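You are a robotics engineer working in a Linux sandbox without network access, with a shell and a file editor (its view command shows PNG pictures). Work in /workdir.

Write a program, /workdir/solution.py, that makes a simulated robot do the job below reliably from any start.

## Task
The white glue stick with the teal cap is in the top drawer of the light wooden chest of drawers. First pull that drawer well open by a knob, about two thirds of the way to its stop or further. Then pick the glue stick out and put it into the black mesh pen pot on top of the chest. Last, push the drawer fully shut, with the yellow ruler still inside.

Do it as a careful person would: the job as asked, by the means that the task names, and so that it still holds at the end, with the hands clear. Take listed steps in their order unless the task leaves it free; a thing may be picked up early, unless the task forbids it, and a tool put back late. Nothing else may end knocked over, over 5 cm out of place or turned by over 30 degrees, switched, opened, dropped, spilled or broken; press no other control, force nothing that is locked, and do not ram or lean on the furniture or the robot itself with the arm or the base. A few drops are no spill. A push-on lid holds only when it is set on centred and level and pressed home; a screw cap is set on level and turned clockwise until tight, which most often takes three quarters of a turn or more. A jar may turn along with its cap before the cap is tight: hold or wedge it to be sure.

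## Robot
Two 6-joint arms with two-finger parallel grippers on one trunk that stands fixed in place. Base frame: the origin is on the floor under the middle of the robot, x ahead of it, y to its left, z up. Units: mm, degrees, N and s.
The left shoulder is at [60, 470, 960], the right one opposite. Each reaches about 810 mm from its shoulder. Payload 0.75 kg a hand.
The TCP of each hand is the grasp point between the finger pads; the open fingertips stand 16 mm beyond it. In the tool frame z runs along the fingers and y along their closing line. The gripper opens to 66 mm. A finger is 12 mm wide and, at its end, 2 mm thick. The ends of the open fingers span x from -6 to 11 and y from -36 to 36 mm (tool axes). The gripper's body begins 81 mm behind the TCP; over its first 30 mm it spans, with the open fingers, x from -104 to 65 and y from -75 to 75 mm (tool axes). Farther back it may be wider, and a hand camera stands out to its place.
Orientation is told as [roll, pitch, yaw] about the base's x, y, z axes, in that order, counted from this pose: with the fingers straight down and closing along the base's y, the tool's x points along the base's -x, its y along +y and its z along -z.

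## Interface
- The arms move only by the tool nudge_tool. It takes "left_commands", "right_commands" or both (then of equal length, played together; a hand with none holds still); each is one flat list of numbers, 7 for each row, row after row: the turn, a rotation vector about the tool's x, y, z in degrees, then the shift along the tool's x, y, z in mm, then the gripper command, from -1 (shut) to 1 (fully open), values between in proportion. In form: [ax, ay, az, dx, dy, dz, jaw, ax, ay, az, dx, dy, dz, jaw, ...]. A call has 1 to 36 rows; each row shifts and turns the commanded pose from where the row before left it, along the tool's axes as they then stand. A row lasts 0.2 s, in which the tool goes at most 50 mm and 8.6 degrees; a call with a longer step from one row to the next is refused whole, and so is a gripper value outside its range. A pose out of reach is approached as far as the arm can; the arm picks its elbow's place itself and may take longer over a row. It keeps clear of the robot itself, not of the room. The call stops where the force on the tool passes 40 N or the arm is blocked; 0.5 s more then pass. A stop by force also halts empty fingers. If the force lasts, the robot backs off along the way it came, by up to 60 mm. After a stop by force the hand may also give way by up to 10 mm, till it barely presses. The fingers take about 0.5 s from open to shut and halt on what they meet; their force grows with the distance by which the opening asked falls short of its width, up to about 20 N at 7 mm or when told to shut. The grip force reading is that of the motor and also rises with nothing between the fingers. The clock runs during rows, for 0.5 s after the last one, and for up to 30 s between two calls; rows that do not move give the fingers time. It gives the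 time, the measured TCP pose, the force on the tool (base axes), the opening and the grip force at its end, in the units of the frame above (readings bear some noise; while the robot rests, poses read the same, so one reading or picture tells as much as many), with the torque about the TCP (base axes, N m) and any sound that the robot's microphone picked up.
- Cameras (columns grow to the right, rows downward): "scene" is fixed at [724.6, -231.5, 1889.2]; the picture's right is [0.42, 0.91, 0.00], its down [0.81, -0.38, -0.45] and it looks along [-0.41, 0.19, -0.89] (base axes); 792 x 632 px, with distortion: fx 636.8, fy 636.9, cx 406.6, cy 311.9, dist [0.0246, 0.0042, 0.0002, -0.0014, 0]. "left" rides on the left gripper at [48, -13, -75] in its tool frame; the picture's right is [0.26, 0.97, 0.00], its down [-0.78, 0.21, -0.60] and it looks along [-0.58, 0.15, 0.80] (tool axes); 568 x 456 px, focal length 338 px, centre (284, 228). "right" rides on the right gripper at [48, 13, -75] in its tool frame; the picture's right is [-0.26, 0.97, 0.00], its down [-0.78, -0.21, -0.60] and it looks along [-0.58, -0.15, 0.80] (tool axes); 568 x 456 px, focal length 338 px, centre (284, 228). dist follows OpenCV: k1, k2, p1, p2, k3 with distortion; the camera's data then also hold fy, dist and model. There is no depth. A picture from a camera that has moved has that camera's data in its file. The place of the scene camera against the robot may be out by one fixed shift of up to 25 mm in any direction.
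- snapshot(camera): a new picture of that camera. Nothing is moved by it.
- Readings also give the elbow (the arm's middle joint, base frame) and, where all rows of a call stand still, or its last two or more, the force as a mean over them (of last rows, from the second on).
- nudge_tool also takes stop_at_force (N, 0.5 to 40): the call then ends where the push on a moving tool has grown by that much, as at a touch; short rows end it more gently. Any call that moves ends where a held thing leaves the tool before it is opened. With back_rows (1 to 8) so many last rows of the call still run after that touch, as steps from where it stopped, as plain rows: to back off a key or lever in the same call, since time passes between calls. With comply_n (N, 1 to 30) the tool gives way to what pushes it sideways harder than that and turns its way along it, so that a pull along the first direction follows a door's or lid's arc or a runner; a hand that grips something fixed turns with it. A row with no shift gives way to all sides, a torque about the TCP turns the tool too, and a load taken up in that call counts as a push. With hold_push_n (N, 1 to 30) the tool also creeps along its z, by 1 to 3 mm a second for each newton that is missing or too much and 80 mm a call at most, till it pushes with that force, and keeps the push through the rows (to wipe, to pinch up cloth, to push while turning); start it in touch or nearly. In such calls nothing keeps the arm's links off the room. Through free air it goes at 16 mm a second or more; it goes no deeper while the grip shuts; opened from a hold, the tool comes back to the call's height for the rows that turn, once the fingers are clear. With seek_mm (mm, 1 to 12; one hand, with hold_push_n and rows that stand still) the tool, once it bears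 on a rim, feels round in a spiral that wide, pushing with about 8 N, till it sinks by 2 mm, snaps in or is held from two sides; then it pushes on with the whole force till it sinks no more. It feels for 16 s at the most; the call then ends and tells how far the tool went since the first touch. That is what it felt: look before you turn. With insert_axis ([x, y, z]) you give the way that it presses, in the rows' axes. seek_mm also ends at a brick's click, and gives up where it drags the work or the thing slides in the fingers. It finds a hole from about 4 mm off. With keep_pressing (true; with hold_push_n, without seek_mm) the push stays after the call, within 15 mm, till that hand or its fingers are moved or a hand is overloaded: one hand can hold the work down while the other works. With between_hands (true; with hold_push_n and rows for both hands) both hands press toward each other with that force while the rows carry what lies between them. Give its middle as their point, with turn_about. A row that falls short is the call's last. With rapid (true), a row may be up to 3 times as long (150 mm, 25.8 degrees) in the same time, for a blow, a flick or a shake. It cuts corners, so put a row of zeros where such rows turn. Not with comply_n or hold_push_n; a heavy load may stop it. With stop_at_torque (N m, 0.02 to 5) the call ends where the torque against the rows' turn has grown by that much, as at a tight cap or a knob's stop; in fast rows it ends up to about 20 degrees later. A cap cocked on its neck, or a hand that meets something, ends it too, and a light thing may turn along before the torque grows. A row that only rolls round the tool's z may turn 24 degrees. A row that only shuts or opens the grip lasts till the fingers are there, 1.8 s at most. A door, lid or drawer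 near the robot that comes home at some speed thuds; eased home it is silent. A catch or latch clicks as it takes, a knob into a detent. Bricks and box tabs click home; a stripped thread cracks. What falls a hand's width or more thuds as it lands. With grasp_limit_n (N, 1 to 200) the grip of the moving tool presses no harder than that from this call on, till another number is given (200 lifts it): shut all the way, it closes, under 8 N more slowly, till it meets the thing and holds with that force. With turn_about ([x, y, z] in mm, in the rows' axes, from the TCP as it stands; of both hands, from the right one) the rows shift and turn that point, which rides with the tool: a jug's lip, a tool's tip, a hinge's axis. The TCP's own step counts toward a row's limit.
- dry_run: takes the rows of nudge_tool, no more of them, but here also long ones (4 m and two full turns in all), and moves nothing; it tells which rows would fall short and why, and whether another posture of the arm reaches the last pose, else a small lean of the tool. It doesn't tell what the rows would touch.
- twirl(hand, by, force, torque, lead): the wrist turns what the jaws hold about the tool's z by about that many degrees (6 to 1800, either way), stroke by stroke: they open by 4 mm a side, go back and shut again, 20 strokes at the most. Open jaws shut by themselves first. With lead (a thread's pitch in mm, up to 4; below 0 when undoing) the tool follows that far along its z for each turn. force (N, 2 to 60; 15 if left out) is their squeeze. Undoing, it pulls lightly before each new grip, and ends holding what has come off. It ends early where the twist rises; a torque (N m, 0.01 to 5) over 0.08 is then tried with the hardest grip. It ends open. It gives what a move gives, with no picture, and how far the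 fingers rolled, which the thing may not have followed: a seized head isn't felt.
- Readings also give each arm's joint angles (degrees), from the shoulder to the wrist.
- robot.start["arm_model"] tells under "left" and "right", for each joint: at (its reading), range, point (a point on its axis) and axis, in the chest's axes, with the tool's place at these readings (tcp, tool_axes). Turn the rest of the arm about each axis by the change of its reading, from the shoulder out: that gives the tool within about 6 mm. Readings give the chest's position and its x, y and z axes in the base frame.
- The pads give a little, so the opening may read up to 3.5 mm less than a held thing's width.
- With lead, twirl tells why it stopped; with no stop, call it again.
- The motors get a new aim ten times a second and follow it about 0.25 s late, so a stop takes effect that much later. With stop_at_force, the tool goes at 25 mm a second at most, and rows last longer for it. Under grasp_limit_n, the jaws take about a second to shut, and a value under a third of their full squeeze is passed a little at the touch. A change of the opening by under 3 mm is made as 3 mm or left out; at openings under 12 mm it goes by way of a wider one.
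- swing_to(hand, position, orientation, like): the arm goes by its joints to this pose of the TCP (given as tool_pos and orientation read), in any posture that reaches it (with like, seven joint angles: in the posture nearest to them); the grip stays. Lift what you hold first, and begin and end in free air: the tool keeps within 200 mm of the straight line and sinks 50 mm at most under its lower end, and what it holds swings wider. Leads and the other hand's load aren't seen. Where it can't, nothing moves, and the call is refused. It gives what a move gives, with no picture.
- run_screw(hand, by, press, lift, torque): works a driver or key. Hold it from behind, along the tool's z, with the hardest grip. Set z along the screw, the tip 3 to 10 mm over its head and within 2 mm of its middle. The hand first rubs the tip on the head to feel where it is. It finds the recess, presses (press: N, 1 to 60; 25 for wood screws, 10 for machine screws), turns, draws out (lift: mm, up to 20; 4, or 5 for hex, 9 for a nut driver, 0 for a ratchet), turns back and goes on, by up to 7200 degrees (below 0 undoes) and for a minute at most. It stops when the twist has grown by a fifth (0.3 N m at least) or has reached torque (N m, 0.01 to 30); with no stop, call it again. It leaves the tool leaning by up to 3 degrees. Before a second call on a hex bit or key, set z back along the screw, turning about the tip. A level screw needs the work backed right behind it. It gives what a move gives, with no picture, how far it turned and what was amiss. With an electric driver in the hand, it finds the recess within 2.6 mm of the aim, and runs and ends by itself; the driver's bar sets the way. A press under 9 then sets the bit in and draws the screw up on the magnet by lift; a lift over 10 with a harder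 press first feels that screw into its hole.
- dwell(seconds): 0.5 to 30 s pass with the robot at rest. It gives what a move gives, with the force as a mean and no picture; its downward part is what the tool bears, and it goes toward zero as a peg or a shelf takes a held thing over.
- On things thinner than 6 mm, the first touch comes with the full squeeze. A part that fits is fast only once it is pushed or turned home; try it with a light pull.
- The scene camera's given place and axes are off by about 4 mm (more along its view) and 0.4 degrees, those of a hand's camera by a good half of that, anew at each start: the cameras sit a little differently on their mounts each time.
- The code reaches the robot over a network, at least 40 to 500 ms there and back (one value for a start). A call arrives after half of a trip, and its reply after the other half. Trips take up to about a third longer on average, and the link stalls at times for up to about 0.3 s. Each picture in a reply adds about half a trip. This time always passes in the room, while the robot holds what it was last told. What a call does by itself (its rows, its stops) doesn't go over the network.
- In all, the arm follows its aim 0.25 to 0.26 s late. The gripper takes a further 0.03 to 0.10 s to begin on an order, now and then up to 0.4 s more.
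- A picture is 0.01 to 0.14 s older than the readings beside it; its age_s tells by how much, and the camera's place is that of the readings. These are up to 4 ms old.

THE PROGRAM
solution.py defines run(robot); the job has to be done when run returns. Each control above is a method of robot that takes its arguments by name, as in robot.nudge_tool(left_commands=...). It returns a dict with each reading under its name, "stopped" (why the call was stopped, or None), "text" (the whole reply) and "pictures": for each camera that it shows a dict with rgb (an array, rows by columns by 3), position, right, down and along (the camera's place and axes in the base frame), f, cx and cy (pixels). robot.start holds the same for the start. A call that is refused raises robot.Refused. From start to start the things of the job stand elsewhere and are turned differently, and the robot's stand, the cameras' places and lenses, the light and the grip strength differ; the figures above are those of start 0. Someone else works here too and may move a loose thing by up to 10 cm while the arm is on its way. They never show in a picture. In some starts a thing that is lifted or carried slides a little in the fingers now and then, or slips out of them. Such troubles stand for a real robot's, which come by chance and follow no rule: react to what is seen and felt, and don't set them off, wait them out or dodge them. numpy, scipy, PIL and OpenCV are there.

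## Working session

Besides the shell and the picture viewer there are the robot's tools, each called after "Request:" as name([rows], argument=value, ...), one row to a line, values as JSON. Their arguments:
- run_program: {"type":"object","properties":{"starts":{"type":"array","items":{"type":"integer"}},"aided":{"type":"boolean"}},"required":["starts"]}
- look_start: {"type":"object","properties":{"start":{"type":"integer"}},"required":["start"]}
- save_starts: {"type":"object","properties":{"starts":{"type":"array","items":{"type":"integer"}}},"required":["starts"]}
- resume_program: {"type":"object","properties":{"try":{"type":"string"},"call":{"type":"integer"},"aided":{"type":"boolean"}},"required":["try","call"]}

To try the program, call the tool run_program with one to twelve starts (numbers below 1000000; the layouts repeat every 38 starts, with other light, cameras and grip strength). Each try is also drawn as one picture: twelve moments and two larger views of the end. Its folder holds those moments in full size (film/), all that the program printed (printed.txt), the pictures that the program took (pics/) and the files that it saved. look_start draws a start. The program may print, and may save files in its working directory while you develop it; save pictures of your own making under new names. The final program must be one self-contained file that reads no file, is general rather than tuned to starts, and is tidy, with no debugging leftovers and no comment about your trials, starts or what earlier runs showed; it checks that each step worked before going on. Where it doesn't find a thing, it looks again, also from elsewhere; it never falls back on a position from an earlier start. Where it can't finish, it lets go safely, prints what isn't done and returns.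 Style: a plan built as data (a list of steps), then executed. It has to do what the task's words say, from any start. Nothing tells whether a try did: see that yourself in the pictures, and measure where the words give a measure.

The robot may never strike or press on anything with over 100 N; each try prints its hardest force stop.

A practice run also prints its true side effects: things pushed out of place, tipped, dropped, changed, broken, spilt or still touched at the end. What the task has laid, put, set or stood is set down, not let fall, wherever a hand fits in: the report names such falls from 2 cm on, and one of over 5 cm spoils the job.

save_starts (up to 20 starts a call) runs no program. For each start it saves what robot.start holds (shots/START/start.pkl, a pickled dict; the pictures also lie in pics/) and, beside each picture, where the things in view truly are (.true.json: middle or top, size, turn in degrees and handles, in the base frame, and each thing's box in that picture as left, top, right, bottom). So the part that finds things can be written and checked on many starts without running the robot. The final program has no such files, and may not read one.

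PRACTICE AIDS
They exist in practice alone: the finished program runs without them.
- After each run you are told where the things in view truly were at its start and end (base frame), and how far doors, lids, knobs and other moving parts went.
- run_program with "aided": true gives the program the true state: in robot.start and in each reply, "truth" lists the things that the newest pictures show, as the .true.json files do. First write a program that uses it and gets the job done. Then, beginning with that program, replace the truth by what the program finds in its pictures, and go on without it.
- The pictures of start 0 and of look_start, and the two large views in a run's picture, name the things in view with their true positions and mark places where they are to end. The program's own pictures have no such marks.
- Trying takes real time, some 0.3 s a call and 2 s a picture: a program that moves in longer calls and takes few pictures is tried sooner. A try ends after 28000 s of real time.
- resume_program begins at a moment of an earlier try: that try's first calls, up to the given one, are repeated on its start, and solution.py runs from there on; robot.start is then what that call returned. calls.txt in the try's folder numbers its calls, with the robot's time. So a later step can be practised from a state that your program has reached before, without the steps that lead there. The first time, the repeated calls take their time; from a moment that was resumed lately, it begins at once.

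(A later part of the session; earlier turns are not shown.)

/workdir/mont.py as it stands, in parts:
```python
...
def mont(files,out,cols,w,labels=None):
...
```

```bash
cd /workdir; cat src/20_vision.py; cat tv1.py; cat lib.py; cat mont.py
```

```text
# ---------------------------------------------------------------- cameras and pictures

class Camera:
    """A lens at a place; the rows of axes are the picture's right, its down and the line of sight."""

    def __init__(self, lens, place, axes):
        self.lens, self.place, self.axes = lens, place, axes

    @classmethod
    def of(cls, picture):
        left, _, right = np.linalg.svd(np.array([picture["right"], picture["down"], picture["along"]]))
        return cls(picture, np.array(picture["position"], float), left @ right)

    def nudged(self, change):
        """Turned by the first three numbers and shifted by the next three."""
        return Camera(self.lens, self.place + change[3:6], self.axes @ spin(change[:3]).T)

    def inside(self, origin, axes):
        """The same camera told in the frame that has this origin and these axes."""
        return Camera(self.lens, (self.place - origin) @ axes, self.axes @ axes)

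    def outside(self, origin, axes):
        """The reverse of inside."""
        return Camera(self.lens, origin + axes @ self.place, self.axes @ axes.T)

    def depth(self, points):
        return (points - self.place) @ self.axes[2]

    def project(self, points):
        local = (points - self.place) @ self.axes.T
        depth = np.maximum(local[..., 2], 1.0)
        x, y = np.clip(local[..., 0] / depth, -20, 20), np.clip(local[..., 1] / depth, -20, 20)
        lens = self.lens
        if lens.get("dist") is not None:
            k1, k2, p1, p2, k3 = lens["dist"]
            r2 = np.minimum(x * x + y * y, 1.5)
            gain = 1 + r2 * (k1 + r2 * (k2 + r2 * k3))
            x, y = (x * gain + 2 * p1 * x * y + p2 * (r2 + 2 * x * x),
                    y * gain + p1 * (r2 + 2 * y * y) + 2 * p2 * x * y)
        return np.stack([lens["f"] * x + lens["cx"], lens.get("fy", lens["f"]) * y + lens["cy"]], -1)

    def on_level(self, pixel, height):
        """Where the ray through a pixel meets a level plane (the slight distortion is left out)."""
        lens = self.lens
        ray = np.array([(pixel[0] - lens["cx"]) / lens["f"], (pixel[1] - lens["cy"]) / lens["f"], 1]) @ self.axes
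        return self.place + ray * (height - self.place[2]) / ray[2]


def sample(image, pixels, mode=cv2.INTER_LINEAR):
    """The image at an array of pixels; zero outside it."""
    flat = pixels.reshape(-1, pixels.shape[-2], 2).astype(np.float32)
    values = cv2.remap(image, flat[..., 0], flat[..., 1], mode)
    return values.reshape(pixels.shape[:-1] + image.shape[2:])


class Picture:
    """A picture with its gradients of lightness and warmth, and the part that no finger covers."""

    DIRECTIONS = 12

    def __init__(self, rgb, free=None):
        self.colour = cv2.GaussianBlur(np.asarray(rgb, np.float32), (0, 0), 1.0)
        total = self.colour.sum(2) + 40
        self.lightness = np.log(total)
        self.warmth = (self.colour[..., 0] - self.colour[..., 2]) / total
        self.gradients = np.dstack([cv2.Sobel(plane, -1, dx, 1 - dx) / 8
                                    for plane in (self.lightness, 3 * self.warmth) for dx in (1, 0)])
        self.free = np.ones(total.shape, np.float32) if free is None else free

    @staticmethod
    def strength(gradients, normal):
        """How clear an edge across this normal is, from 0 to 1."""
        gx, gy, nx, ny = gradients[..., 0::2], gradients[..., 1::2], normal[..., :1], normal[..., 1:]
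        excess = np.linalg.norm(gx * nx + gy * ny, axis=-1) - 2 * np.linalg.norm(gy * nx - gx * ny, axis=-1)
        excess = np.maximum(excess - 0.006, 0)
        return excess / (excess + 0.03)

    def edge_maps(self):
        angles = np.arange(self.DIRECTIONS) * np.pi / self.DIRECTIONS
        normals = np.column_stack([np.cos(angles), np.sin(angles)]).astype(np.float32)
        return [cv2.GaussianBlur(self.strength(self.gradients, n) * self.free, (0, 0), 1.5) for n in normals]

    def nearest_edges(self, pixels, normals, reach):
        """For each pixel: how far along its normal the best edge lies, and how clear it is."""
        offsets = np.arange(-reach, reach + 0.1, 0.5)
        probes = pixels[:, None] + offsets[:, None] * normals[:, None]
        clear = self.strength(sample(self.gradients, probes), normals[:, None]) * sample(self.free, probes)
        peaks = np.zeros_like(clear)
        peaks[:, 1:-1] = clear[:, 1:-1] * (clear[:, 1:-1] >= clear[:, 2:]) * (clear[:, 1:-1] > clear[:, :-2])
        best = (peaks * np.exp(-0.5 * (offsets / (0.6 * reach)) ** 2)).argmax(1)
        return offsets[best], peaks[np.arange(len(pixels)), best]


class Belief:
    """Some numbers and their covariance."""

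    def __init__(self, mean, cov):
        self.mean, self.cov = np.array(mean, float), np.array(cov, float)

    @classmethod
    def around(cls, mean, spread):
        return cls(np.zeros(len(spread)) + mean, np.diag(np.square(spread)))

    def joined(self, mean, spread):
        """With further numbers that are independent of these."""
        both = Belief.around(np.append(self.mean, mean), np.append(0 * self.mean, spread))
        both.cov[:len(self.mean), :len(self.mean)] = self.cov
        return both

    def first(self, count):
        return Belief(self.mean[:count], self.cov[:count, :count])


class EdgeMatch:
    """Finds the numbers for which an outline lies on the edges in a picture.

    model(numbers) gives a camera and an outline. The result is in belief; score is about the number
    of outline points that lie on a clear edge.
    """

    def __init__(self, picture, model, prior, draws=3000, noise=3.0):
        self.picture, self.model, self.prior, self.noise = picture, model, prior, noise
        self.firmness = np.linalg.inv(prior.cov)
        starts = [prior.mean] + (self.guesses(draws) if draws else [])
        self.score, self.belief = max((self.refined(start) for start in starts), key=lambda found: found[0])

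    def surprise(self, numbers):
        change = numbers - self.prior.mean
        return 0.5 * ((change @ self.firmness) * change).sum(-1)

    def in_view(self, numbers, margin=0, spacing=7):
        """The outline's points that show, thinned out evenly, with their pixels and normals."""
        camera, outline = self.model(numbers)
        pixels = camera.project(outline.points)
        size = np.array(self.picture.free.shape[::-1])
        shown = np.flatnonzero((camera.depth(outline.points) > 20)
                               & ((pixels > -margin) & (pixels < size + margin)).all(1))
        chosen = []
        for index in shown[~hidden(outline.points[shown], camera.place, outline.boxes)]:
            if not chosen or np.abs(pixels[index] - pixels[chosen[-1]]).max() >= spacing:
                chosen.append(index)
        along = unit(camera.project(outline.points[chosen] + 0.05 * outline.tangents[chosen]) - pixels[chosen] + 1e-9)
        return chosen, pixels[chosen], along[:, ::-1] * (-1, 1)

    def slopes(self, numbers, chosen, pixels):
        moved = [self.model(numbers + step) for step in 0.01 * np.eye(len(numbers))]
        return np.stack([camera.project(outline.points[chosen]) - pixels for camera, outline in moved], -1) / 0.01

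    def guesses(self, draws, most=10):
        """A random search from coarse to fine; gives a few guesses that differ from one another."""
        chosen, pixels, normals = self.in_view(self.prior.mean, margin=60, spacing=10)
        if len(chosen) < 8:
            return []
        slopes = self.slopes(self.prior.mean, chosen, pixels)
        direction = np.round(np.arctan2(normals[:, 1], normals[:, 0]) / np.pi * Picture.DIRECTIONS).astype(int)
        random, root = np.random.default_rng(0), np.linalg.cholesky(self.prior.cov)
        edge_maps, changes = self.picture.edge_maps(), np.zeros((draws // 30, len(root)))
        for spread, blur in ((1.0, 12), (0.3, 6), (0.12, 4)):
            changes = np.repeat(changes[:draws // 30], 30, 0)
            changes += spread * random.normal(size=changes.shape) @ root.T
            disc = cv2.getStructuringElement(cv2.MORPH_ELLIPSE, (blur + 1, blur + 1))
            maps = np.stack([np.pad(cv2.GaussianBlur(cv2.dilate(m, disc), (0, 0), blur / 2), 1) for m in edge_maps])
            at = np.round(pixels + 1 + np.einsum("pak,nk->npa", slopes, changes)).astype(int)
            at = np.clip(at, 0, np.array(maps.shape[:0:-1]) - 1)
            scores = maps[direction % Picture.DIRECTIONS, at[..., 1], at[..., 0]].sum(1)
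            changes = changes[np.argsort(self.surprise(self.prior.mean + changes) - scores)]
        across, kept = np.einsum("pak,pa->pk", slopes, normals), []
        for change in changes[:draws // 10]:
            if len(kept) < most and all(np.sqrt(np.mean((across @ (change - other)) ** 2)) > 3 for other in kept):
                kept.append(change)
        return [self.prior.mean + change for change in kept]

    def refined(self, numbers):
        for reach in (9, 6, 4, 3, 3):
            chosen, pixels, normals = self.in_view(numbers)
            if len(chosen) < 8:
                return -np.inf, self.prior
            offsets, clear = self.picture.nearest_edges(pixels, normals, reach)
            across = np.einsum("pak,pa->pk", self.slopes(numbers, chosen, pixels), normals)
            step = np.zeros(len(numbers))
            for _ in range(3):
                weights = clear / (1 + ((offsets - across @ step) * 3 / reach) ** 2) / self.noise ** 2
                firmness = across.T @ (across * weights[:, None]) + self.firmness
                step = np.linalg.solve(firmness, across.T @ (weights * offsets)
                                       - self.firmness @ (numbers - self.prior.mean))
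            numbers = numbers + step
        misses = (offsets - across @ step) / 1.5
        score = (clear * np.exp(-0.5 * misses ** 2) - 0.1 * sample(self.picture.free, pixels)).sum()
        return score - self.surprise(numbers), Belief(numbers, np.linalg.inv(firmness))


def free_of_fingers(camera, width):
    """The part of a hand camera's picture that the fingers leave free; the camera is in the tool frame."""
    covered = np.zeros(camera.lens["rgb"].shape[:2], np.uint8)
    for side in (-1, 1):
        corners = np.vstack([finger_section(z, width) for z in (TIP_Z, -56)]) * (1, side, 1)
        cv2.fillConvexPoly(covered, cv2.convexHull(camera.project(corners).astype(np.int32)), 1)
    return 1 - cv2.dilate(covered, np.ones((13, 13), np.uint8)).astype(np.float32)


# ---------------------------------------------------------------- finding things

def woodness(picture):
    """From 0 to 1: how much a pixel looks like light wood, with the picture's colour cast taken out."""
    red, green, blue = np.moveaxis(picture.colour + 8, -1, 0)
    yellow, orange = np.log(green / blue), np.log(red / green)
    plain = yellow <= np.percentile(yellow, 40)
    yellow, orange = yellow - np.median(yellow[plain]), orange - np.median(orange[plain])
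    return (np.clip((yellow - 0.12) / 0.1, 0, 1) * np.clip((yellow + 0.15 - orange) / 0.1, 0, 1)).astype(np.float32)


def chest_guesses(camera, picture, cell=6.0, span=1500.0, most=6):
    """Rough places (x, y, heading) of the chest, from its top as seen from above; the camera is in the base frame."""
    steps = np.arange(-span, span, cell)
    level = np.stack(np.broadcast_arrays(steps[:, None], steps[None, :], TOP_Z), -1)
    wood, depth, width = woodness(picture) * picture.free, int((TOP_FRONT - TOP_BACK) / cell), int(2 * TOP_HALF / cell)
    planes = np.dstack([wood, picture.lightness + wood, picture.free])
    found = []
    for heading in np.arange(0, 360, 1.5):
        points = level @ about(2, heading).T
        above = sample(planes, camera.project(points)) * (camera.depth(points) > 50)[..., None]
        wood, shade, seen = above[..., 0], above[..., 1], above[..., 2] > 0.99

        def rim(axis, outward):
            inner, outer = (np.roll(shade, s, axis) for s in (outward, -outward))
            valid = np.roll(seen, outward, axis) & np.roll(seen, -outward, axis)
            drop = np.maximum(inner - outer, 0) * np.roll(wood, outward, axis) * valid
            size = (width, 1) if axis == 0 else (1, depth)
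            return cv2.boxFilter(drop / (drop + 0.3), -1, size, normalize=False)

        score = (np.roll(rim(0, 1), -(depth // 2), 0) + np.roll(rim(0, -1), depth // 2, 0)
                 + np.roll(rim(1, 1), -(width // 2), 1) + np.roll(rim(1, -1), width // 2, 1)
                 + cv2.boxFilter(wood - 0.4 * seen, -1, (width, depth), normalize=False) / 40)
        facing_robot = steps[:, None] < -depth * cell / 2
        row, column = np.unravel_index((score * facing_robot).argmax(), score.shape)
        origin = about(2, heading) @ (steps[row] - (TOP_FRONT + TOP_BACK) / 2, steps[column], 0)
        found.append((score[row, column], np.array([origin[0], origin[1], heading])))
    peaks = [here for k, here in enumerate(found) if here[0] >= max(found[k - 1][0], found[(k + 1) % len(found)][0])]
    return [place for _, place in sorted(peaks, key=lambda peak: -peak[0])[:most]]


import sys,time
from lib import load,frame
exec(open('src/10_head.py').read()+open('src/20_vision.py').read())
np.set_printoptions(suppress=True,linewidth=200,precision=1)
for i in map(int,sys.argv[1:]) if len(sys.argv)>1 else range(38):
    s,th=load(i);o,u,v=frame(th);p=s['pictures']['scene'];t0=time.time()
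    cam=Camera.of(p);pic=Picture(p['rgb']);pl=plate_outline()
    m=EdgeMatch(pic,lambda x:(cam.nudged(x),pl),Belief.around(0,[.3]*3+[11]*3))
    G=chest_guesses(cam.nudged(m.belief.mean),pic);t1=time.time()
    ch=ChestOutline(0)
    M=[EdgeMatch(pic,lambda x:(cam.nudged(x).inside(np.array([x[6],x[7],0]),about(2,x[8])),ch),m.belief.joined(g,[8,8,1]),1500) for g in G[:3]]
    b=max(M,key=lambda a:a.score);tr=np.array([o[0],o[1],np.degrees(np.arctan2(u[1],u[0]))%360])
    print(i,'plate',round(m.score),m.belief.mean,'guess',G[0]-tr,[round(a.score) for a in M],'err',b.belief.mean[6:]-tr,round(t1-t0,1),round(time.time()-t1,1))
import json,pickle,numpy as np,cv2
def load(i):
    s=pickle.load(open(f'/workdir/shots/{i}/start.pkl','rb'))
    th={}
    for c in ['scene','left','right']:
        for t in json.load(open(f'/workdir/shots/{i}/pics/000_{c}.true.json'))['things']:
            th.setdefault(t['name'],t)
    return s,th
def proj(p,X):
    X=np.asarray(X,float)
    R=np.array([p['right'],p['down'],p['along']])
    c=(X-np.array(p['position']))@R.T
    x=c[...,0]/c[...,2];y=c[...,1]/c[...,2]
    if 'dist' in p and p['dist'] is not None:
        k1,k2,p1,p2,k3=p['dist'];r2=x*x+y*y
        f=1+k1*r2+k2*r2*r2+k3*r2**3
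        x,y=x*f+2*p1*x*y+p2*(r2+2*x*x),y*f+p1*(r2+2*y*y)+2*p2*x*y
    return np.stack([p['f']*x+p['cx'],p.get('fy',p['f'])*y+p['cy']],-1)
def frame(th):
    d=th['top chest drawer'];h=np.array(d['handles']);u=np.array(d['axis']);u/=np.linalg.norm(u)
    o=h.mean(0);o[2]=0
    return o,u,np.cross([0,0,1],u)
def rect(p,o,a,b,ra,rb,step):
    A,B=np.meshgrid(np.arange(*ra,step),np.arange(*rb,step))
    uv=proj(p,o+A[...,None]*a+B[...,None]*b).astype(np.float32)
    return cv2.remap(np.ascontiguousarray(p['rgb'][...,::-1]),uv[...,0],uv[...,1],cv2.INTER_LINEAR)
import cv2,numpy as np,sys
def mont(files,out,cols,w,labels=None):
    ims=[]
    for k,f in enumerate(files):
        im=cv2.imread(f) if isinstance(f,str) else f
        im=cv2.resize(im,(w,int(im.shape[0]*w/im.shape[1])),interpolation=cv2.INTER_AREA)
        cv2.putText(im,str(labels[k] if labels else k),(5,20),0,0.7,(0,255,255),2)
        ims.append(im)
    h=max(i.shape[0] for i in ims)
    ims=[np.pad(i,((0,h-i.shape[0]),(0,0),(0,0))) for i in ims]
    while len(ims)%cols: ims.append(np.zeros_like(ims[0]))
    cv2.imwrite(out,np.vstack([np.hstack(ims[i:i+cols]) for i in range(0,len(ims),cols)]))
if __name__=='__main__':
    for a,b in((0,20),(20,38)):
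        mont([f'shots/{i}/pics/000_scene.png' for i in range(a,b)],f'v/sc{a}.png',5,396,list(range(a,b)))
        mont([f'shots/{i}/pics/000_left.png' for i in range(a,b)],f'v/le{a}.png',5,396,list(range(a,b)))
```

```bash
cd /workdir; cat kin.py; cat base.py; cat probe2.py
```

```text
import numpy as np
from scipy.spatial.transform import Rotation as Rot
L1,L2,L3,BEND=305.9,300.0,199.7,np.degrees(np.arctan2(60,300))
LO=np.array([-175,-104,2,-175,-105,-175.]);HI=np.array([175,70,178,175,126,175.])
def rz(a):
    a=np.radians(a);c,s=np.cos(a),np.sin(a);return np.array([[c,-s,0],[s,c,0],[0,0,1]])
def ry(a):
    a=np.radians(a);c,s=np.cos(a),np.sin(a);return np.array([[c,0,s],[0,1,0],[-s,0,c]])
def rx(a):
    a=np.radians(a);c,s=np.cos(a),np.sin(a);return np.array([[1,0,0],[0,c,-s],[0,s,c]])
def unit(v): v=np.asarray(v,float);return v/np.linalg.norm(v)
def shoulder(side): return np.array([60,470 if side=='left' else -470,960.])
def sg(side): return np.array([-1,1,1,-1,1,-1.]) if side=='left' else np.ones(6)
def fk(side,q):
    q=np.asarray(q)*sg(side);A=rz(q[0]);S=shoulder(side)
    e=S+A@ry(q[1]+BEND)[:,2]*L1;F=A@ry(q[1]+q[2]);w=e+F[:,2]*L2
    R=F@rz(q[3])@ry(q[4])@rz(q[5])
    return w+R[:,2]*L3,R,e,w
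def wrap(a): return (a+180)%360-180
def ik(side,p,R):
    d=p-R[:,2]*L3-shoulder(side);D=np.linalg.norm(d)
    if D>L1+L2-.5 or D<60: return []
    q1=np.degrees(np.arctan2(d[1],d[0]));r=np.hypot(d[0],d[1])
    el=np.degrees(np.arccos((D*D-L1*L1-L2*L2)/(2*L1*L2)))
    up=np.degrees(np.arctan2(r,d[2]))-np.degrees(np.arccos((D*D+L1*L1-L2*L2)/(2*L1*D)))
    q2=up-BEND;q3=el+BEND
    M=(rz(q1)@ry(q2+q3)).T@R
    b=np.degrees(np.arccos(np.clip(M[2,2],-1,1)));a=np.degrees(np.arctan2(M[1,2],M[0,2]));c=np.degrees(np.arctan2(M[2,1],-M[2,0]))
    out=[]
    for s in (np.array([q1,q2,q3,a,b,c]),np.array([q1,q2,q3,wrap(a+180),-b,wrap(c+180)])):
        s=s*sg(side)
        if (s>LO).all() and (s<HI).all(): out.append(s)
    return out
def ori2R(o): return rz(o[2])@ry(o[1])@rx(o[0])@np.diag([-1.,1,-1])
import pickle
class Arm:
    def __init__(s,robot,side):
        s.r=robot;s.side=side;s.take(robot.start);s.p,s.R=s.mp.copy(),s.mR.copy();s.jaw=1;s.log=[]
    def take(s,r):
        s.last=r;s.mp=np.array(r[s.side+'_tool_pos']);s.mR=ori2R(r[s.side+'_orientation']);s.q=np.delete(r[s.side+'_joint angles'],2)
    def send(s,poses,**k):
        rows=[];p,R=s.p,s.R
        for P,Q in poses:
            rows+=list(np.degrees(Rot.from_matrix(R.T@Q).as_rotvec()))+list(R.T@(P-p))+[s.jaw];p,R=P,Q
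        r=s.r.nudge_tool(**{s.side+'_commands':[float(x) for x in rows]},**k);s.take(r);s.p,s.R=p,R
        print('cmd',p.round(1),'err',(s.mp-p).round(1),np.degrees(Rot.from_matrix(s.mR@R.T).as_rotvec()).round(1),'F',r[s.side+'_force'],'q',s.q.round(0).tolist(),r[s.side+'_grip_width'],r[s.side+'_gripper_force'],r['stopped'],r['time'],list(r.get('pictures',{})))
        return r
    def line(s,p,R,step=30,**k):
        rv=Rot.from_matrix(s.R.T@R).as_rotvec();n=int(max(1,np.ceil(np.linalg.norm(p-s.p)/step),np.ceil(np.degrees(np.linalg.norm(rv))/6)))
        return s.send([(s.p+(p-s.p)*i/n,s.R@Rot.from_rotvec(rv*i/n).as_matrix()) for i in range(1,n+1)],**k)
    def snap(s,c=None):
        r=s.r.snapshot(camera=c or s.side);r['read']=s.last;s.log.append(r);return r
def run(robot):
    a=Arm(robot,'left')
    d=[t for t in robot.start['truth'] if t['name']=='top chest drawer'][0]
    K=np.array(d['handles'][0]);u=unit(d['axis']);up=np.array([0,0,1.]);v=np.cross(up,u)
    def ori(al,ph):
        rad=np.cos(np.radians(ph))*up+np.sin(np.radians(ph))*v
        z=-u*np.cos(np.radians(al))-rad*np.sin(np.radians(al));y=unit(np.cross(rad,-u));return np.column_stack([np.cross(y,z),y,z])
    R=ori(35,-30)
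    a.line(K-R[:,2]*150+up*150,R)
    for dist in (150,100,60,40):
        a.line(K-R[:,2]*dist,R);a.send([(a.p,a.R)]*2)
    p=a.snap()['pictures']['left']
    K2=p['position']+112*(p['along']+p['right']*(225.5-284)/p['f']+p['down']*(134-228)/p['f']);print(K2,K2-K)
    a.line(K2-R[:,2]*20,R,step=10);a.snap()
    a.line(K2,R,step=5);a.snap()
    a.jaw=-1;a.send([(a.p,a.R)]*4);a.snap()
    for t in (20,60,120,180,250):
        a.line(K2+u*t,R,step=10);r=a.snap();print([x['now'] for x in r['truth'] if x['name']=='top chest drawer'])
    a.jaw=1;a.send([(a.p,a.R)]*4);a.snap()
    a.line(a.p-R[:,2]*50,R);a.snap()
    a.line(a.p+up*200,R);a.snap()
    r=a.snap('scene');print(r['truth'])
    for P,o in (((380,150,1080),(0,0,0)),((380,100,1050),(0,15,-45)),((450,50,1000),(0,0,-45)),((450,150,1000),(0,10,45))):
        a.line(np.array(P,float),ori2R(o));a.send([(a.p,a.R)]*2);a.snap()
    for j in (0.3,-0.4,-1):
        a.jaw=j;a.send([(a.p,a.R)]*4);a.snap()
    a.snap('scene')
    pickle.dump(a.log,open('probe.pkl','wb'))
```

View /workdir/start0/pics/000_scene.png

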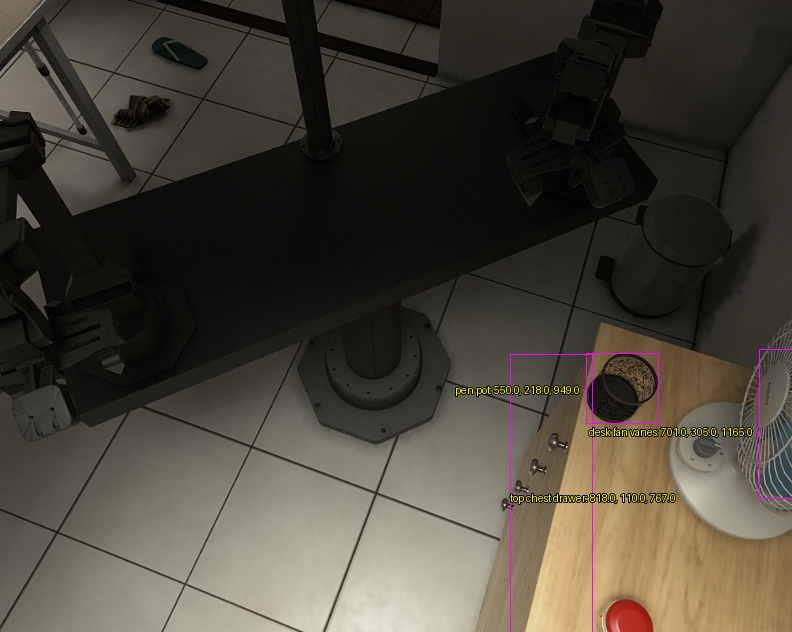

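```bash
cd /workdir; ls runs runs/006_start4 runs/006_start4/pics; cat runs/006_start4/printed.txt | cut -c1-260; cat shots/4/pics/000_scene.true.json | head -c 3000
```

```text
runs:
003_start28
004_start2
005_start4
006_start4

runs/006_start4:
calls.txt
film
film.png
pics
printed.txt
probe.pkl
solution.py

runs/006_start4/pics:
000_left.json
000_left.png
000_right.json
000_right.png
000_scene.json
000_scene.png
012_left.json
012_left.png
014_left.json
014_left.png
016_left.json
016_left.png
019_left.json
019_left.png
021_left.json
021_left.png
023_left.json
023_left.png
025_left.json
025_left.png
028_left.json
028_left.png
030_left.json
030_left.png
033_left.json
033_left.png
035_left.json
035_left.png
037_left.json
037_left.png
038_scene.json
038_scene.png
041_left.json
041_left.png
045_left.json
045_left.png
048_left.json
048_left.png
052_left.json
052_left.png
054_left.json
054_left.png
056_left.json
056_left.png
059_left.json
059_left.png
060_scene.json
060_scene.png
cmd [ 472.7  181.5 1010.5] err [-2.2 -0.7 -1.6] [-0.4  0.7 -0.4] F [-7.8, 12.9, -0.6] q [55.0, 21.0, 90.0, -64.0, 71.0, 139.0] 65.9 0.0 None 3.5 []
cmd [472.7 181.5 860.5] err [ 0.5 -2.2  5.9] [-0.6 -0.1  0.5] F [1.2, -2.2, 5.6] q [55.0, 36.0, 96.0, -72.0, 64.0, 161.0] 65.9 0.1 None 5.1 []
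cmd [472.7 181.5 860.5] err [ 0.4 -2.3  5. ] [-0.6 -0.1  0.4] F [0.0, -1.0, 5.0] q [55.0, 36.0, 96.0, -72.0, 64.0, 161.0] 65.9 0.1 None 6.1 []
cmd [511.8 200.4 835.7] err [-3.1 -1.8  2.8] [-0.   0.4  0.1] F [-8.5, 9.0, 4.9] q [50.0, 41.0, 94.0, -76.0, 60.0, 162.0] 65.9 0.0 None 7.0 []
cmd [511.8 200.4 835.7] err [-2.3 -2.1  2.3] [-0.1  0.3 -0.1] F [-8.4, 7.7, 5.9] q [50.0, 41.0, 94.0, -76.0, 60.0, 162.0] 65.9 0.0 None 8.1 []
cmd [543.1 215.4 815.8] err [-5.3 -1.8  1.5] [-0.   0.4  0.1] F [-10.1, 7.6, 6.1] q [46.0, 44.0, 91.0, -79.0, 57.0, 162.0] 65.9 0.1 None 9.0 []
cmd [543.1 215.4 815.8] err [-4.6 -2.2  1.1] [-0.1  0.4  0. ] F [-9.9, 8.2, 5.8] q [46.0, 45.0, 91.0, -79.0, 57.0, 162.0] 65.9 0.1 None 10.0 []
cmd [558.7 222.9 805.9] err [-5.3 -1.5  0.6] [-0.1  0.4  0.1] F [-10.5, 7.7, 5.9] q [44.0, 47.0, 89.0, -80.0, 55.0, 162.0] 65.9 0.0 None 10.8 []
cmd [558.7 222.9 805.9] err [-4.6 -1.4  0.3] [-0.1  0.4  0.1] F [-10.1, 8.5, 6.8] q [44.0, 47.0, 89.0, -81.0, 55.0, 162.0] 65.9 0.1 None 11.8 []
[592.85093002 220.76887785 798.16241325] [  2.85093002 -17.23112215  12.16241325]
cmd [577.2 213.2 808.1] err [-3.5 -2.7  1.5] [-0.4  0.2 -0.1] F [-10.6, 10.2, 5.4] q [43.0, 49.0, 83.0, -79.0, 55.0, 158.0] 65.9 0.1 None 13.1 []
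cmd [592.9 220.8 798.2] err [-3.3 -1.8  0.7] [-0.4  0.4  0.2] F [-13.7, 9.1, 6.9] q [41.0, 52.0, 80.0, -79.0, 54.0, 157.0] 65.9 0.0 None 14.7 []
cmd [592.9 220.8 798.2] err [-3.9  0.1 -2.6] [-0.1  0.9  0.6] F [-19.8, 13.6, 7.6] q [41.0, 52.0, 80.0, -79.0, 54.0, 157.0] 33.1 33.5 None 16.4 []
cmd [578.7 206.6 798.2] err [ 8.4 13.7 -1.9] [0.1 0.6 1. ] F [10.5, 9.3, 0.0] q [41.0, 52.0, 80.0, -79.0, 55.0, 157.0] 33.1 33.5 None 17.6 []
[1.7]
cmd [550.4 178.3 798.2] err [10.4 15.6 -2. ] [0.1 0.3 1.3] F [8.1, 10.4, -0.7] q [46.0, 52.0, 80.0, -76.0, 58.0, 158.0] 33.1 32.6 None 19.2 []
[38.7]
cmd [508.  135.9 798.2] err [13.  18.9 -1.7] [0.  0.2 2.1] F [1.7, 19.3, 2.3] q [52.0, 53.0, 78.0, -72.0, 64.0, 159.0] 33.1 32.8 None 21.3 []
[94.8]
cmd [465.6  93.5 798.2] err [15.  21.9 -1.2] [ 0.2 -0.1  2.9] F [-1.0, 25.3, 5.3] q [58.0, 55.0, 74.0, -68.0, 70.0, 159.0] 33.1 32.8 None 23.4 []
[151.1]
cmd [416.1  44.  798.2] err [27.5 27.6  1.4] [-0.2  0.   0.2] F [-1.9, 2.2, 0.5] q [64.0, 56.0, 70.0, -65.0, 73.0, 158.0] 0.0 25.7 stopped in row 4 (left hand): the held thing left the tool; the commanded pose is now the measured one 25.4 []
[156.0]
cmd [416.1  44.  798.2] err [27.5 27.9  1.1] [-0.1  0.1  0. ] F [-5.2, 11.1, 0.8] q [64.0, 56.0, 70.0, -65.0, 73.0, 158.0] 65.9 0.0 None 27.3 []
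cmd [377.   25.2 823. ] err [ 27.9  31.9 -13.3] [1.3 0.4 0.1] F [4.1, -5.9, -9.5] q [69.0, 55.0, 70.0, -62.0, 77.0, 157.0] 65.9 0.2 None 28.4 []
cmd [ 377.    25.2 1023. ] err [ 28.4  28.4 -12.6] [ 1.3  0.3 -0.1] F [1.6, 0.2, -7.2] q [69.0, 38.0, 61.0, -60.0, 90.0, 134.0] 65.9 0.2 None 30.6 []
[{'name': 'top chest drawer', 'centre': [743.0, 106.0, 767.0], 'handles': [[480.0, 128.0, 786.0], [764.0, -156.0, 786.0]], 'moves': 'slides', 'axis': [-0.71, -0.71, 0.0], 'now': 156.0, 'shut_open': [0.0, 343.0]}, {'name': 'glue stick', 'centre': [617.0, 223.0,
cmd [ 380.  150. 1080.] err [24.8 30.2  7.1] [-0.9 -0.6  0.2] F [-15.2, 11.5, -9.0] q [40.0, 19.0, 59.0, 0.0, 101.0, 40.0] 65.9 0.1 None 34.2 []
cmd [ 380.  150. 1080.] err [25.  30.6  7.6] [-0.8 -0.2  0.1] F [-10.6, 8.5, -7.2] q [40.0, 19.0, 58.0, 0.0, 102.0, 40.0] 65.9 0.0 None 35.2 []
cmd [ 380.  100. 1050.] err [27.2 34.6 13.5] [-2.4 -2.5  5.1] F [-0.9, 1.2, 2.7] q [44.0, 43.0, 24.0, 1.0, 125.0, 4.0] 65.9 0.1 None 37.6 []
cmd [ 380.  100. 1050.] err [27.1 34.7 12.2] [-2.2 -2.4  5.1] F [-0.1, -0.3, 3.4] q [44.0, 43.0, 24.0, 1.0, 125.0, 4.0] 65.9 0.0 None 38.6 []
cmd [ 450.   50. 1000.] err [-10.   62.1  37.9] [3.3 3.5 4.4] F [-6.1, 4.5, -0.3] q [43.0, 50.0, 14.0, 0.0, 121.0, 3.0] 65.9 0.0 None 40.0 []
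cmd [ 450.   50. 1000.] err [-9.8 62.1 35.2] [3.6 3.7 4.4] F [-4.7, 3.2, 0.0] q [43.0, 51.0, 13.0, 0.0, 121.0, 3.0] 65.9 0.1 None 41.0 []
cmd [ 450.  150. 1000.] err [-13.5  61.6  29. ] [4.5 5.2 4. ] F [20.1, -12.0, 4.7] q [31.0, 26.0, 60.0, 9.0, 103.0, 82.0] 65.9 0.0 None 44.9 []
cmd [ 450.  150. 1000.] err [-13.6  61.7  29.1] [4.6 5.3 4. ] F [17.9, -10.8, 4.9] q [31.0, 26.0, 60.0, 9.0, 103.0, 82.0] 65.9 0.2 None 45.9 []
cmd [ 450.  150. 1000.] err [-13.7  61.9  29.2] [4.6 5.3 4.5] F [19.3, -11.0, 5.4] q [31.0, 26.0, 60.0, 9.0, 103.0, 82.0] 42.9 0.1 None 47.6 []
cmd [ 450.  150. 1000.] err [-14.   61.9  28.9] [4.5 5.2 4.6] F [20.0, -12.0, 6.7] q [31.0, 26.0, 60.0, 9.0, 102.0, 82.0] 19.9 0.1 None 49.4 []
cmd [ 450.  150. 1000.] err [-13.9  62.1  29.3] [4.6 5.  4.6] F [8.6, -4.2, -0.8] q [31.0, 26.0, 60.0, 9.0, 102.0, 82.0] 0.0 25.8 None 51.1 []
{"time_s": 0.0, "things": [{"name": "top chest drawer", "centre": [853.0, 217.0, 767.0], "handles": [[590.0, 238.0, 786.0], [875.0, -46.0, 786.0]], "moves": "slides", "axis": [-0.71, -0.71, 0.0], "now": 0.0, "shut_open": [0.0, 343.0], "box": [365, 429, 601, 615]}, {"name": "pen pot", "centre": [710.0, 235.0, 949.0], "size": [80.0, 80.0, 98.0], "yaw": 105.0, "tilt": 0, "foot_top_z": [900.0, 998.0], "box": [568, 479, 652, 549]}]}
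```

View /workdir/runs/006_start4/film.png

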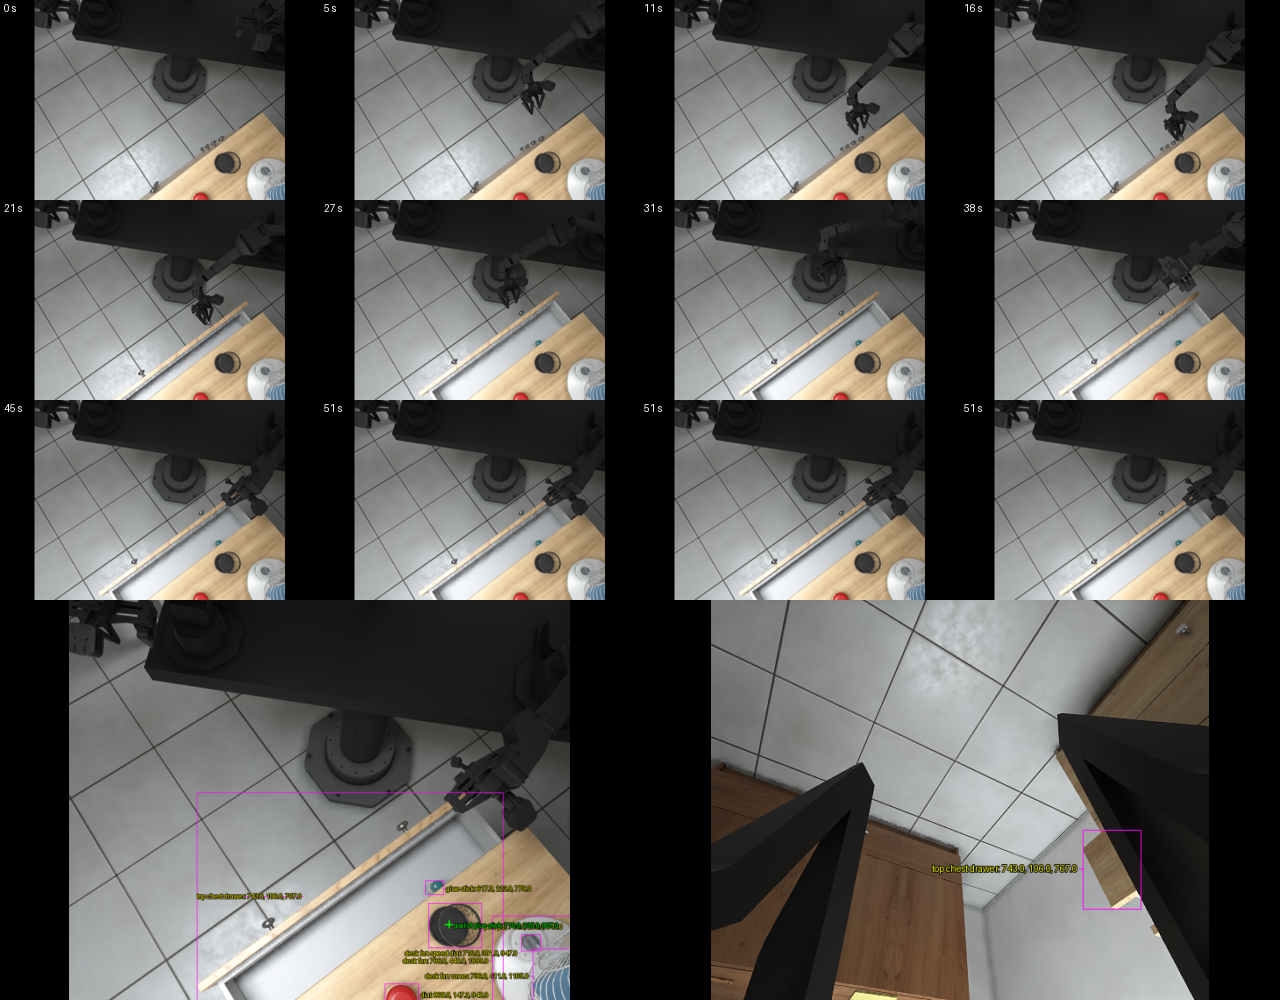

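```bash
cd /workdir; python3 -c "
from mont import mont
import glob
f=sorted(glob.glob('runs/006_start4/pics/0*_left.png'))+['runs/006_start4/pics/038_scene.png']
mont(f,'v/p6.png',5,400,[x.split('/')[-1][:3] for x in f])"; cat tab.py; python3 tab.py
```

```text
import json,pickle,numpy as np,glob
for i in range(38):
    s=pickle.load(open(f'shots/{i}/start.pkl','rb'))
    th={}
    for c in ['scene','left','right']:
        for t in json.load(open(f'shots/{i}/pics/000_{c}.true.json'))['things']:
            th.setdefault(t['name'],t)
    d=th.get('top chest drawer');p=th.get('pen pot')
    print(i,d['centre'],d['handles'],d['axis'],d['shut_open'],'pot',p and p['centre'],p and p['size'],[k for k in th if k not in('top chest drawer','pen pot')],'L',s['left_tool_pos'],'R',s['right_tool_pos'],s['pictures']['scene']['position'] if 'pictures' in s else s['scene']['position'])
0 [818.0, 110.0, 767.0] [[555.0, 132.0, 786.0], [839.0, -152.0, 786.0]] [-0.71, -0.71, 0.0] [0.0, 343.0] pot [550.0, 218.0, 949.0] [80.0, 80.0, 98.0] ['desk fan vanes'] L [303.2, 183.5, 1185.3] R [300.4, -470.3, 1158.3] [ 724.6 -231.5 1889.2]
1 [711.0, 146.0, 767.0] [[449.0, 168.0, 786.0], [733.0, -117.0, 786.0]] [-0.71, -0.71, 0.0] [0.0, 343.0] pot [604.0, 103.0, 949.0] [80.0, 80.0, 98.0] ['desk fan vanes', 'desk fan speed dial', 'desk fan'] L [290.0, 203.7, 1185.1] R [300.7, -469.8, 1158.4] [ 322.9  -37.7 1991.1]
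2 [711.0, 75.0, 767.0] [[449.0, 97.0, 786.0], [733.0, -187.0, 786.0]] [-0.71, -0.71, 0.0] [0.0, 343.0] pot [471.0, 174.0, 949.0] [80.0, 80.0, 98.0] ['desk fan vanes', 'desk fan speed dial', 'desk fan'] L [256.0, 136.9, 1185.1] R [300.7, -470.3, 1158.2] [ 330.5  -33.9 1937.5]
3 [853.0, 75.0, 767.0] [[590.0, 97.0, 786.0], [875.0, -187.0, 786.0]] [-0.71, -0.71, 0.0] [0.0, 343.0] pot [641.0, 128.0, 949.0] [80.0, 80.0, 98.0] ['desk fan plug'] L [300.6, 470.4, 1157.9] R [300.5, -469.8, 1158.1] [ 871.2  -67.2 2291.7]
4 [853.0, 217.0, 767.0] [[590.0, 238.0, 786.0], [875.0, -46.0, 786.0]] [-0.71, -0.71, 0.0] [0.0, 343.0] pot [710.0, 235.0, 949.0] [80.0, 80.0, 98.0] [] L [279.2, 218.7, 1185.6] R [300.4, -470.1, 1158.4] [ 790.1  -10.6 1943. ]
5 [853.0, 217.0, 767.0] [[590.0, 238.0, 786.0], [875.0, -46.0, 786.0]] [-0.71, -0.71, 0.0] [0.0, 343.0] pot [597.0, 339.0, 949.0] [80.0, 80.0, 98.0] [] L [272.6, 225.1, 1185.2] R [300.5, -469.9, 1158.7] [ 677.    66.5 1978.5]
6 [853.0, 217.0, 767.0] [[590.0, 238.0, 786.0], [875.0, -46.0, 786.0]] [-0.71, -0.71, 0.0] [0.0, 343.0] pot [576.0, 325.0, 949.0] [80.0, 80.0, 98.0] [] L [276.8, 221.6, 1185.6] R [300.5, -470.0, 1158.5] [ 653.6 -215.  1960.5]
7 [888.0, 110.0, 767.0] [[626.0, 132.0, 786.0], [910.0, -152.0, 786.0]] [-0.71, -0.71, 0.0] [0.0, 343.0] pot [660.0, 231.0, 949.0] [80.0, 80.0, 98.0] [] L [303.2, 183.9, 1184.9] R [300.4, -470.5, 1158.2] [ 625.2  272.4 1958.2]
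8 [782.0, 75.0, 767.0] [[520.0, 97.0, 786.0], [804.0, -187.0, 786.0]] [-0.71, -0.71, 0.0] [0.0, 343.0] pot [657.0, 76.0, 949.0] [80.0, 80.0, 98.0] ['desk fan vanes'] L [264.7, 120.0, 1184.8] R [267.8, -112.6, 1184.8] [ 462.5  120.2 1939.9]
9 [782.0, 146.0, 767.0] [[520.0, 168.0, 786.0], [804.0, -117.0, 786.0]] [-0.71, -0.71, 0.0] [0.0, 343.0] pot [701.0, 117.0, 949.0] [80.0, 80.0, 98.0] ['desk fan vanes'] L [253.8, 140.6, 1184.7] R [300.7, -470.5, 1158.3] [ 676.8 -162.9 1920.5]
10 [853.0, 146.0, 767.0] [[590.0, 168.0, 786.0], [875.0, -117.0, 786.0]] [-0.71, -0.71, 0.0] [0.0, 343.0] pot [707.0, 158.0, 949.0] [80.0, 80.0, 98.0] [] L [251.9, 144.2, 1184.9] R [300.0, -470.1, 1158.3] [ 808.6    5.8 1927.2]
11 [818.0, 110.0, 767.0] [[555.0, 132.0, 786.0], [839.0, -152.0, 786.0]] [-0.71, -0.71, 0.0] [0.0, 343.0] pot [657.0, 127.0, 949.0] [80.0, 80.0, 98.0] ['desk fan plug', 'desk fan vanes'] L [300.3, 469.8, 1157.8] R [300.2, -470.2, 1158.2] [ 672.2   71.5 1969.4]
12 [818.0, 181.0, 767.0] [[555.0, 203.0, 786.0], [839.0, -81.0, 786.0]] [-0.71, -0.71, 0.0] [0.0, 343.0] pot [685.0, 151.0, 949.0] [80.0, 80.0, 98.0] ['desk fan vanes'] L [299.4, 189.6, 1184.9] R [300.6, -470.2, 1158.6] [ 676.2 -142.5 1947.4]
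13 [818.0, 181.0, 767.0] [[555.0, 203.0, 786.0], [839.0, -81.0, 786.0]] [-0.71, -0.71, 0.0] [0.0, 343.0] pot [644.0, 228.0, 949.0] [80.0, 80.0, 98.0] ['desk fan vanes'] L [295.8, 195.0, 1185.0] R [300.3, -469.8, 1158.5] [ 590.6   42.4 1975.4]
14 [853.0, 146.0, 767.0] [[590.0, 168.0, 786.0], [875.0, -117.0, 786.0]] [-0.71, -0.71, 0.0] [0.0, 343.0] pot [595.0, 262.0, 949.0] [80.0, 80.0, 98.0] ['desk fan vanes'] L [304.5, 287.8, 1185.5] R [300.3, -470.3, 1158.1] [ 662.2 -265.  1942.9]
15 [888.0, 181.0, 767.0] [[626.0, 203.0, 786.0], [910.0, -81.0, 786.0]] [-0.71, -0.71, 0.0] [0.0, 343.0] pot [725.0, 194.0, 949.0] [80.0, 80.0, 98.0] [] L [276.1, 222.2, 1185.0] R [300.8, -470.3, 1158.1] [ 760.    39.2 1999.4]
16 [782.0, 146.0, 767.0] [[520.0, 168.0, 786.0], [804.0, -117.0, 786.0]] [-0.71, -0.71, 0.0] [0.0, 343.0] pot [556.0, 226.0, 949.0] [80.0, 80.0, 98.0] ['desk fan vanes'] L [284.4, 211.9, 1185.2] R [300.5, -470.1, 1158.1] [ 568.9  -13.9 1962.4]
17 [853.0, 75.0, 767.0] [[590.0, 97.0, 786.0], [875.0, -187.0, 786.0]] [-0.71, -0.71, 0.0] [0.0, 343.0] pot [628.0, 147.0, 949.0] [80.0, 80.0, 98.0] [] L [265.2, 119.2, 1184.2] R [268.9, -108.4, 1183.7] [ 658.4 -303.6 1892. ]
18 [888.0, 181.0, 767.0] [[626.0, 203.0, 786.0], [910.0, -81.0, 786.0]] [-0.71, -0.71, 0.0] [0.0, 343.0] pot [658.0, 252.0, 949.0] [80.0, 80.0, 98.0] [] L [309.3, 281.7, 1185.7] R [300.8, -470.3, 1158.2] [ 688.9 -165.4 1979.6]
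19 [853.0, 146.0, 767.0] [[590.0, 168.0, 786.0], [875.0, -117.0, 786.0]] [-0.71, -0.71, 0.0] [0.0, 343.0] pot [653.0, 177.0, 949.0] [80.0, 80.0, 98.0] [] L [291.8, 201.5, 1184.6] R [300.1, -470.0, 1158.1] [ 670.2   62.3 1974.8]
20 [924.0, 146.0, 767.0] [[661.0, 168.0, 786.0], [945.0, -117.0, 786.0]] [-0.71, -0.71, 0.0] [0.0, 343.0] pot [661.0, 281.0, 949.0] [80.0, 80.0, 98.0] [] L [280.2, 217.2, 1185.5] R [300.3, -470.2, 1158.0] [ 456.3  200.8 2017.2]
21 [711.0, 75.0, 767.0] [[449.0, 97.0, 786.0], [733.0, -187.0, 786.0]] [-0.71, -0.71, 0.0] [0.0, 343.0] pot [588.0, 41.0, 949.0] [80.0, 80.0, 98.0] ['desk fan vanes', 'desk fan speed dial', 'desk fan'] L [253.3, 141.4, 1184.5] R [300.3, -470.3, 1158.4] [ 605.2  -65.4 1906.2]
22 [782.0, 146.0, 767.0] [[520.0, 168.0, 786.0], [804.0, -117.0, 786.0]] [-0.71, -0.71, 0.0] [0.0, 343.0] pot [687.0, 132.0, 949.0] [80.0, 80.0, 98.0] ['desk fan vanes', 'desk fan speed dial'] L [300.0, 189.8, 1185.1] R [300.8, -469.9, 1157.7] [ 908.9  -61.9 2207.9]
23 [888.0, 110.0, 767.0] [[626.0, 132.0, 786.0], [910.0, -152.0, 786.0]] [-0.71, -0.71, 0.0] [0.0, 343.0] pot [653.0, 190.0, 949.0] [80.0, 80.0, 98.0] [] L [265.9, 117.4, 1184.4] R [300.5, -470.1, 1158.4] [ 660.5 -172.7 1981.2]
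24 [818.0, 181.0, 767.0] [[555.0, 203.0, 786.0], [839.0, -81.0, 786.0]] [-0.71, -0.71, 0.0] [0.0, 343.0] pot [713.0, 141.0, 949.0] [80.0, 80.0, 98.0] [] L [254.7, 139.4, 1184.2] R [300.2, -470.0, 1158.6] [ 800.  -157.  1910.4]
25 [853.0, 146.0, 767.0] [[590.0, 168.0, 786.0], [875.0, -117.0, 786.0]] [-0.71, -0.71, 0.0] [0.0, 343.0] pot [585.0, 250.0, 949.0] [80.0, 80.0, 98.0] [] L [269.9, 228.9, 1185.8] R [300.5, -470.1, 1157.9] [ 595.7  138.1 1982.5]
26 [818.0, 181.0, 767.0] [[555.0, 203.0, 786.0], [839.0, -81.0, 786.0]] [-0.71, -0.71, 0.0] [0.0, 343.0] pot [633.0, 238.0, 949.0] [80.0, 80.0, 98.0] ['desk fan vanes'] L [288.4, 205.7, 1185.5] R [300.4, -470.1, 1158.6] [ 671.6 -214.3 1934.2]
27 [818.0, 110.0, 767.0] [[555.0, 132.0, 786.0], [839.0, -152.0, 786.0]] [-0.71, -0.71, 0.0] [0.0, 343.0] pot [598.0, 180.0, 949.0] [80.0, 80.0, 98.0] ['desk fan vanes'] L [303.1, 184.1, 1185.2] R [300.6, -470.1, 1157.6] [ 649.5   32.1 1950.1]
28 [706.0, -550.0, 767.0] [[536.0, -349.0, 786.0], [536.0, -751.0, 786.0]] [-1.0, 0.0, 0.0] [0.0, 343.0] pot [610.0, -512.0, 949.0] [80.0, 80.0, 98.0] [] L [300.8, 469.8, 1183.0] R [295.3, -443.6, 1186.2] [ 102.2  -97.  2059.6]
29 [853.0, 217.0, 767.0] [[590.0, 238.0, 786.0], [875.0, -46.0, 786.0]] [-0.71, -0.71, 0.0] [0.0, 343.0] pot [722.0, 194.0, 949.0] [80.0, 80.0, 98.0] ['desk fan vanes'] L [313.0, 278.6, 1185.4] R [300.6, -469.8, 1158.3] [ 383.3   -5.6 2017. ]
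30 [818.0, 110.0, 767.0] [[555.0, 132.0, 786.0], [839.0, -152.0, 786.0]] [-0.71, -0.71, 0.0] [0.0, 343.0] pot [617.0, 148.0, 949.0] [80.0, 80.0, 98.0] [] L [260.7, 127.6, 1184.4] R [300.3, -470.2, 1158.7] [ 624.3 -150.5 1952.9]
31 [888.0, 110.0, 767.0] [[626.0, 132.0, 786.0], [910.0, -152.0, 786.0]] [-0.71, -0.71, 0.0] [0.0, 343.0] pot [652.0, 191.0, 949.0] [80.0, 80.0, 98.0] [] L [259.2, 131.6, 1184.2] R [300.4, -470.3, 1158.5] [ 557.7   69.6 1988.4]
32 [924.0, 146.0, 767.0] [[661.0, 168.0, 786.0], [945.0, -117.0, 786.0]] [-0.71, -0.71, 0.0] [0.0, 343.0] pot [709.0, 243.0, 949.0] [80.0, 80.0, 98.0] [] L [287.7, 207.4, 1185.2] R [300.7, -469.9, 1158.0] [ 653.4   21.5 2021.3]
33 [853.0, 146.0, 767.0] [[590.0, 168.0, 786.0], [875.0, -117.0, 786.0]] [-0.71, -0.71, 0.0] [0.0, 343.0] pot [588.0, 243.0, 949.0] [80.0, 80.0, 98.0] [] L [299.2, 189.9, 1185.6] R [300.4, -470.0, 1157.8] [ 636.2 -283.2 1939.3]
34 [782.0, 146.0, 767.0] [[520.0, 168.0, 786.0], [804.0, -117.0, 786.0]] [-0.71, -0.71, 0.0] [0.0, 343.0] pot [658.0, 91.0, 949.0] [80.0, 80.0, 98.0] [] L [257.5, 134.7, 1184.7] R [300.4, -470.0, 1158.5] [ 602.2 -141.6 1943.9]
35 [853.0, 217.0, 767.0] [[590.0, 238.0, 786.0], [875.0, -46.0, 786.0]] [-0.71, -0.71, 0.0] [0.0, 343.0] pot [699.0, 216.0, 949.0] [80.0, 80.0, 98.0] ['desk fan vanes'] L [304.9, 287.6, 1185.9] R [300.6, -470.1, 1158.9] [ 584.2  183.  2028.2]
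36 [782.0, 75.0, 767.0] [[520.0, 97.0, 786.0], [804.0, -187.0, 786.0]] [-0.71, -0.71, 0.0] [0.0, 343.0] pot [591.0, 113.0, 949.0] [80.0, 80.0, 98.0] ['desk fan vanes'] L [264.9, 120.6, 1184.1] R [300.5, -470.1, 1158.4] [ 722.7  -39.1 2272.1]
37 [818.0, 110.0, 767.0] [[555.0, 132.0, 786.0], [839.0, -152.0, 786.0]] [-0.71, -0.71, 0.0] [0.0, 343.0] pot [608.0, 199.0, 949.0] [80.0, 80.0, 98.0] ['desk fan vanes'] L [298.4, 191.4, 1184.6] R [301.0, -470.3, 1158.1] [ 768.8  -93.4 1908.1]
```

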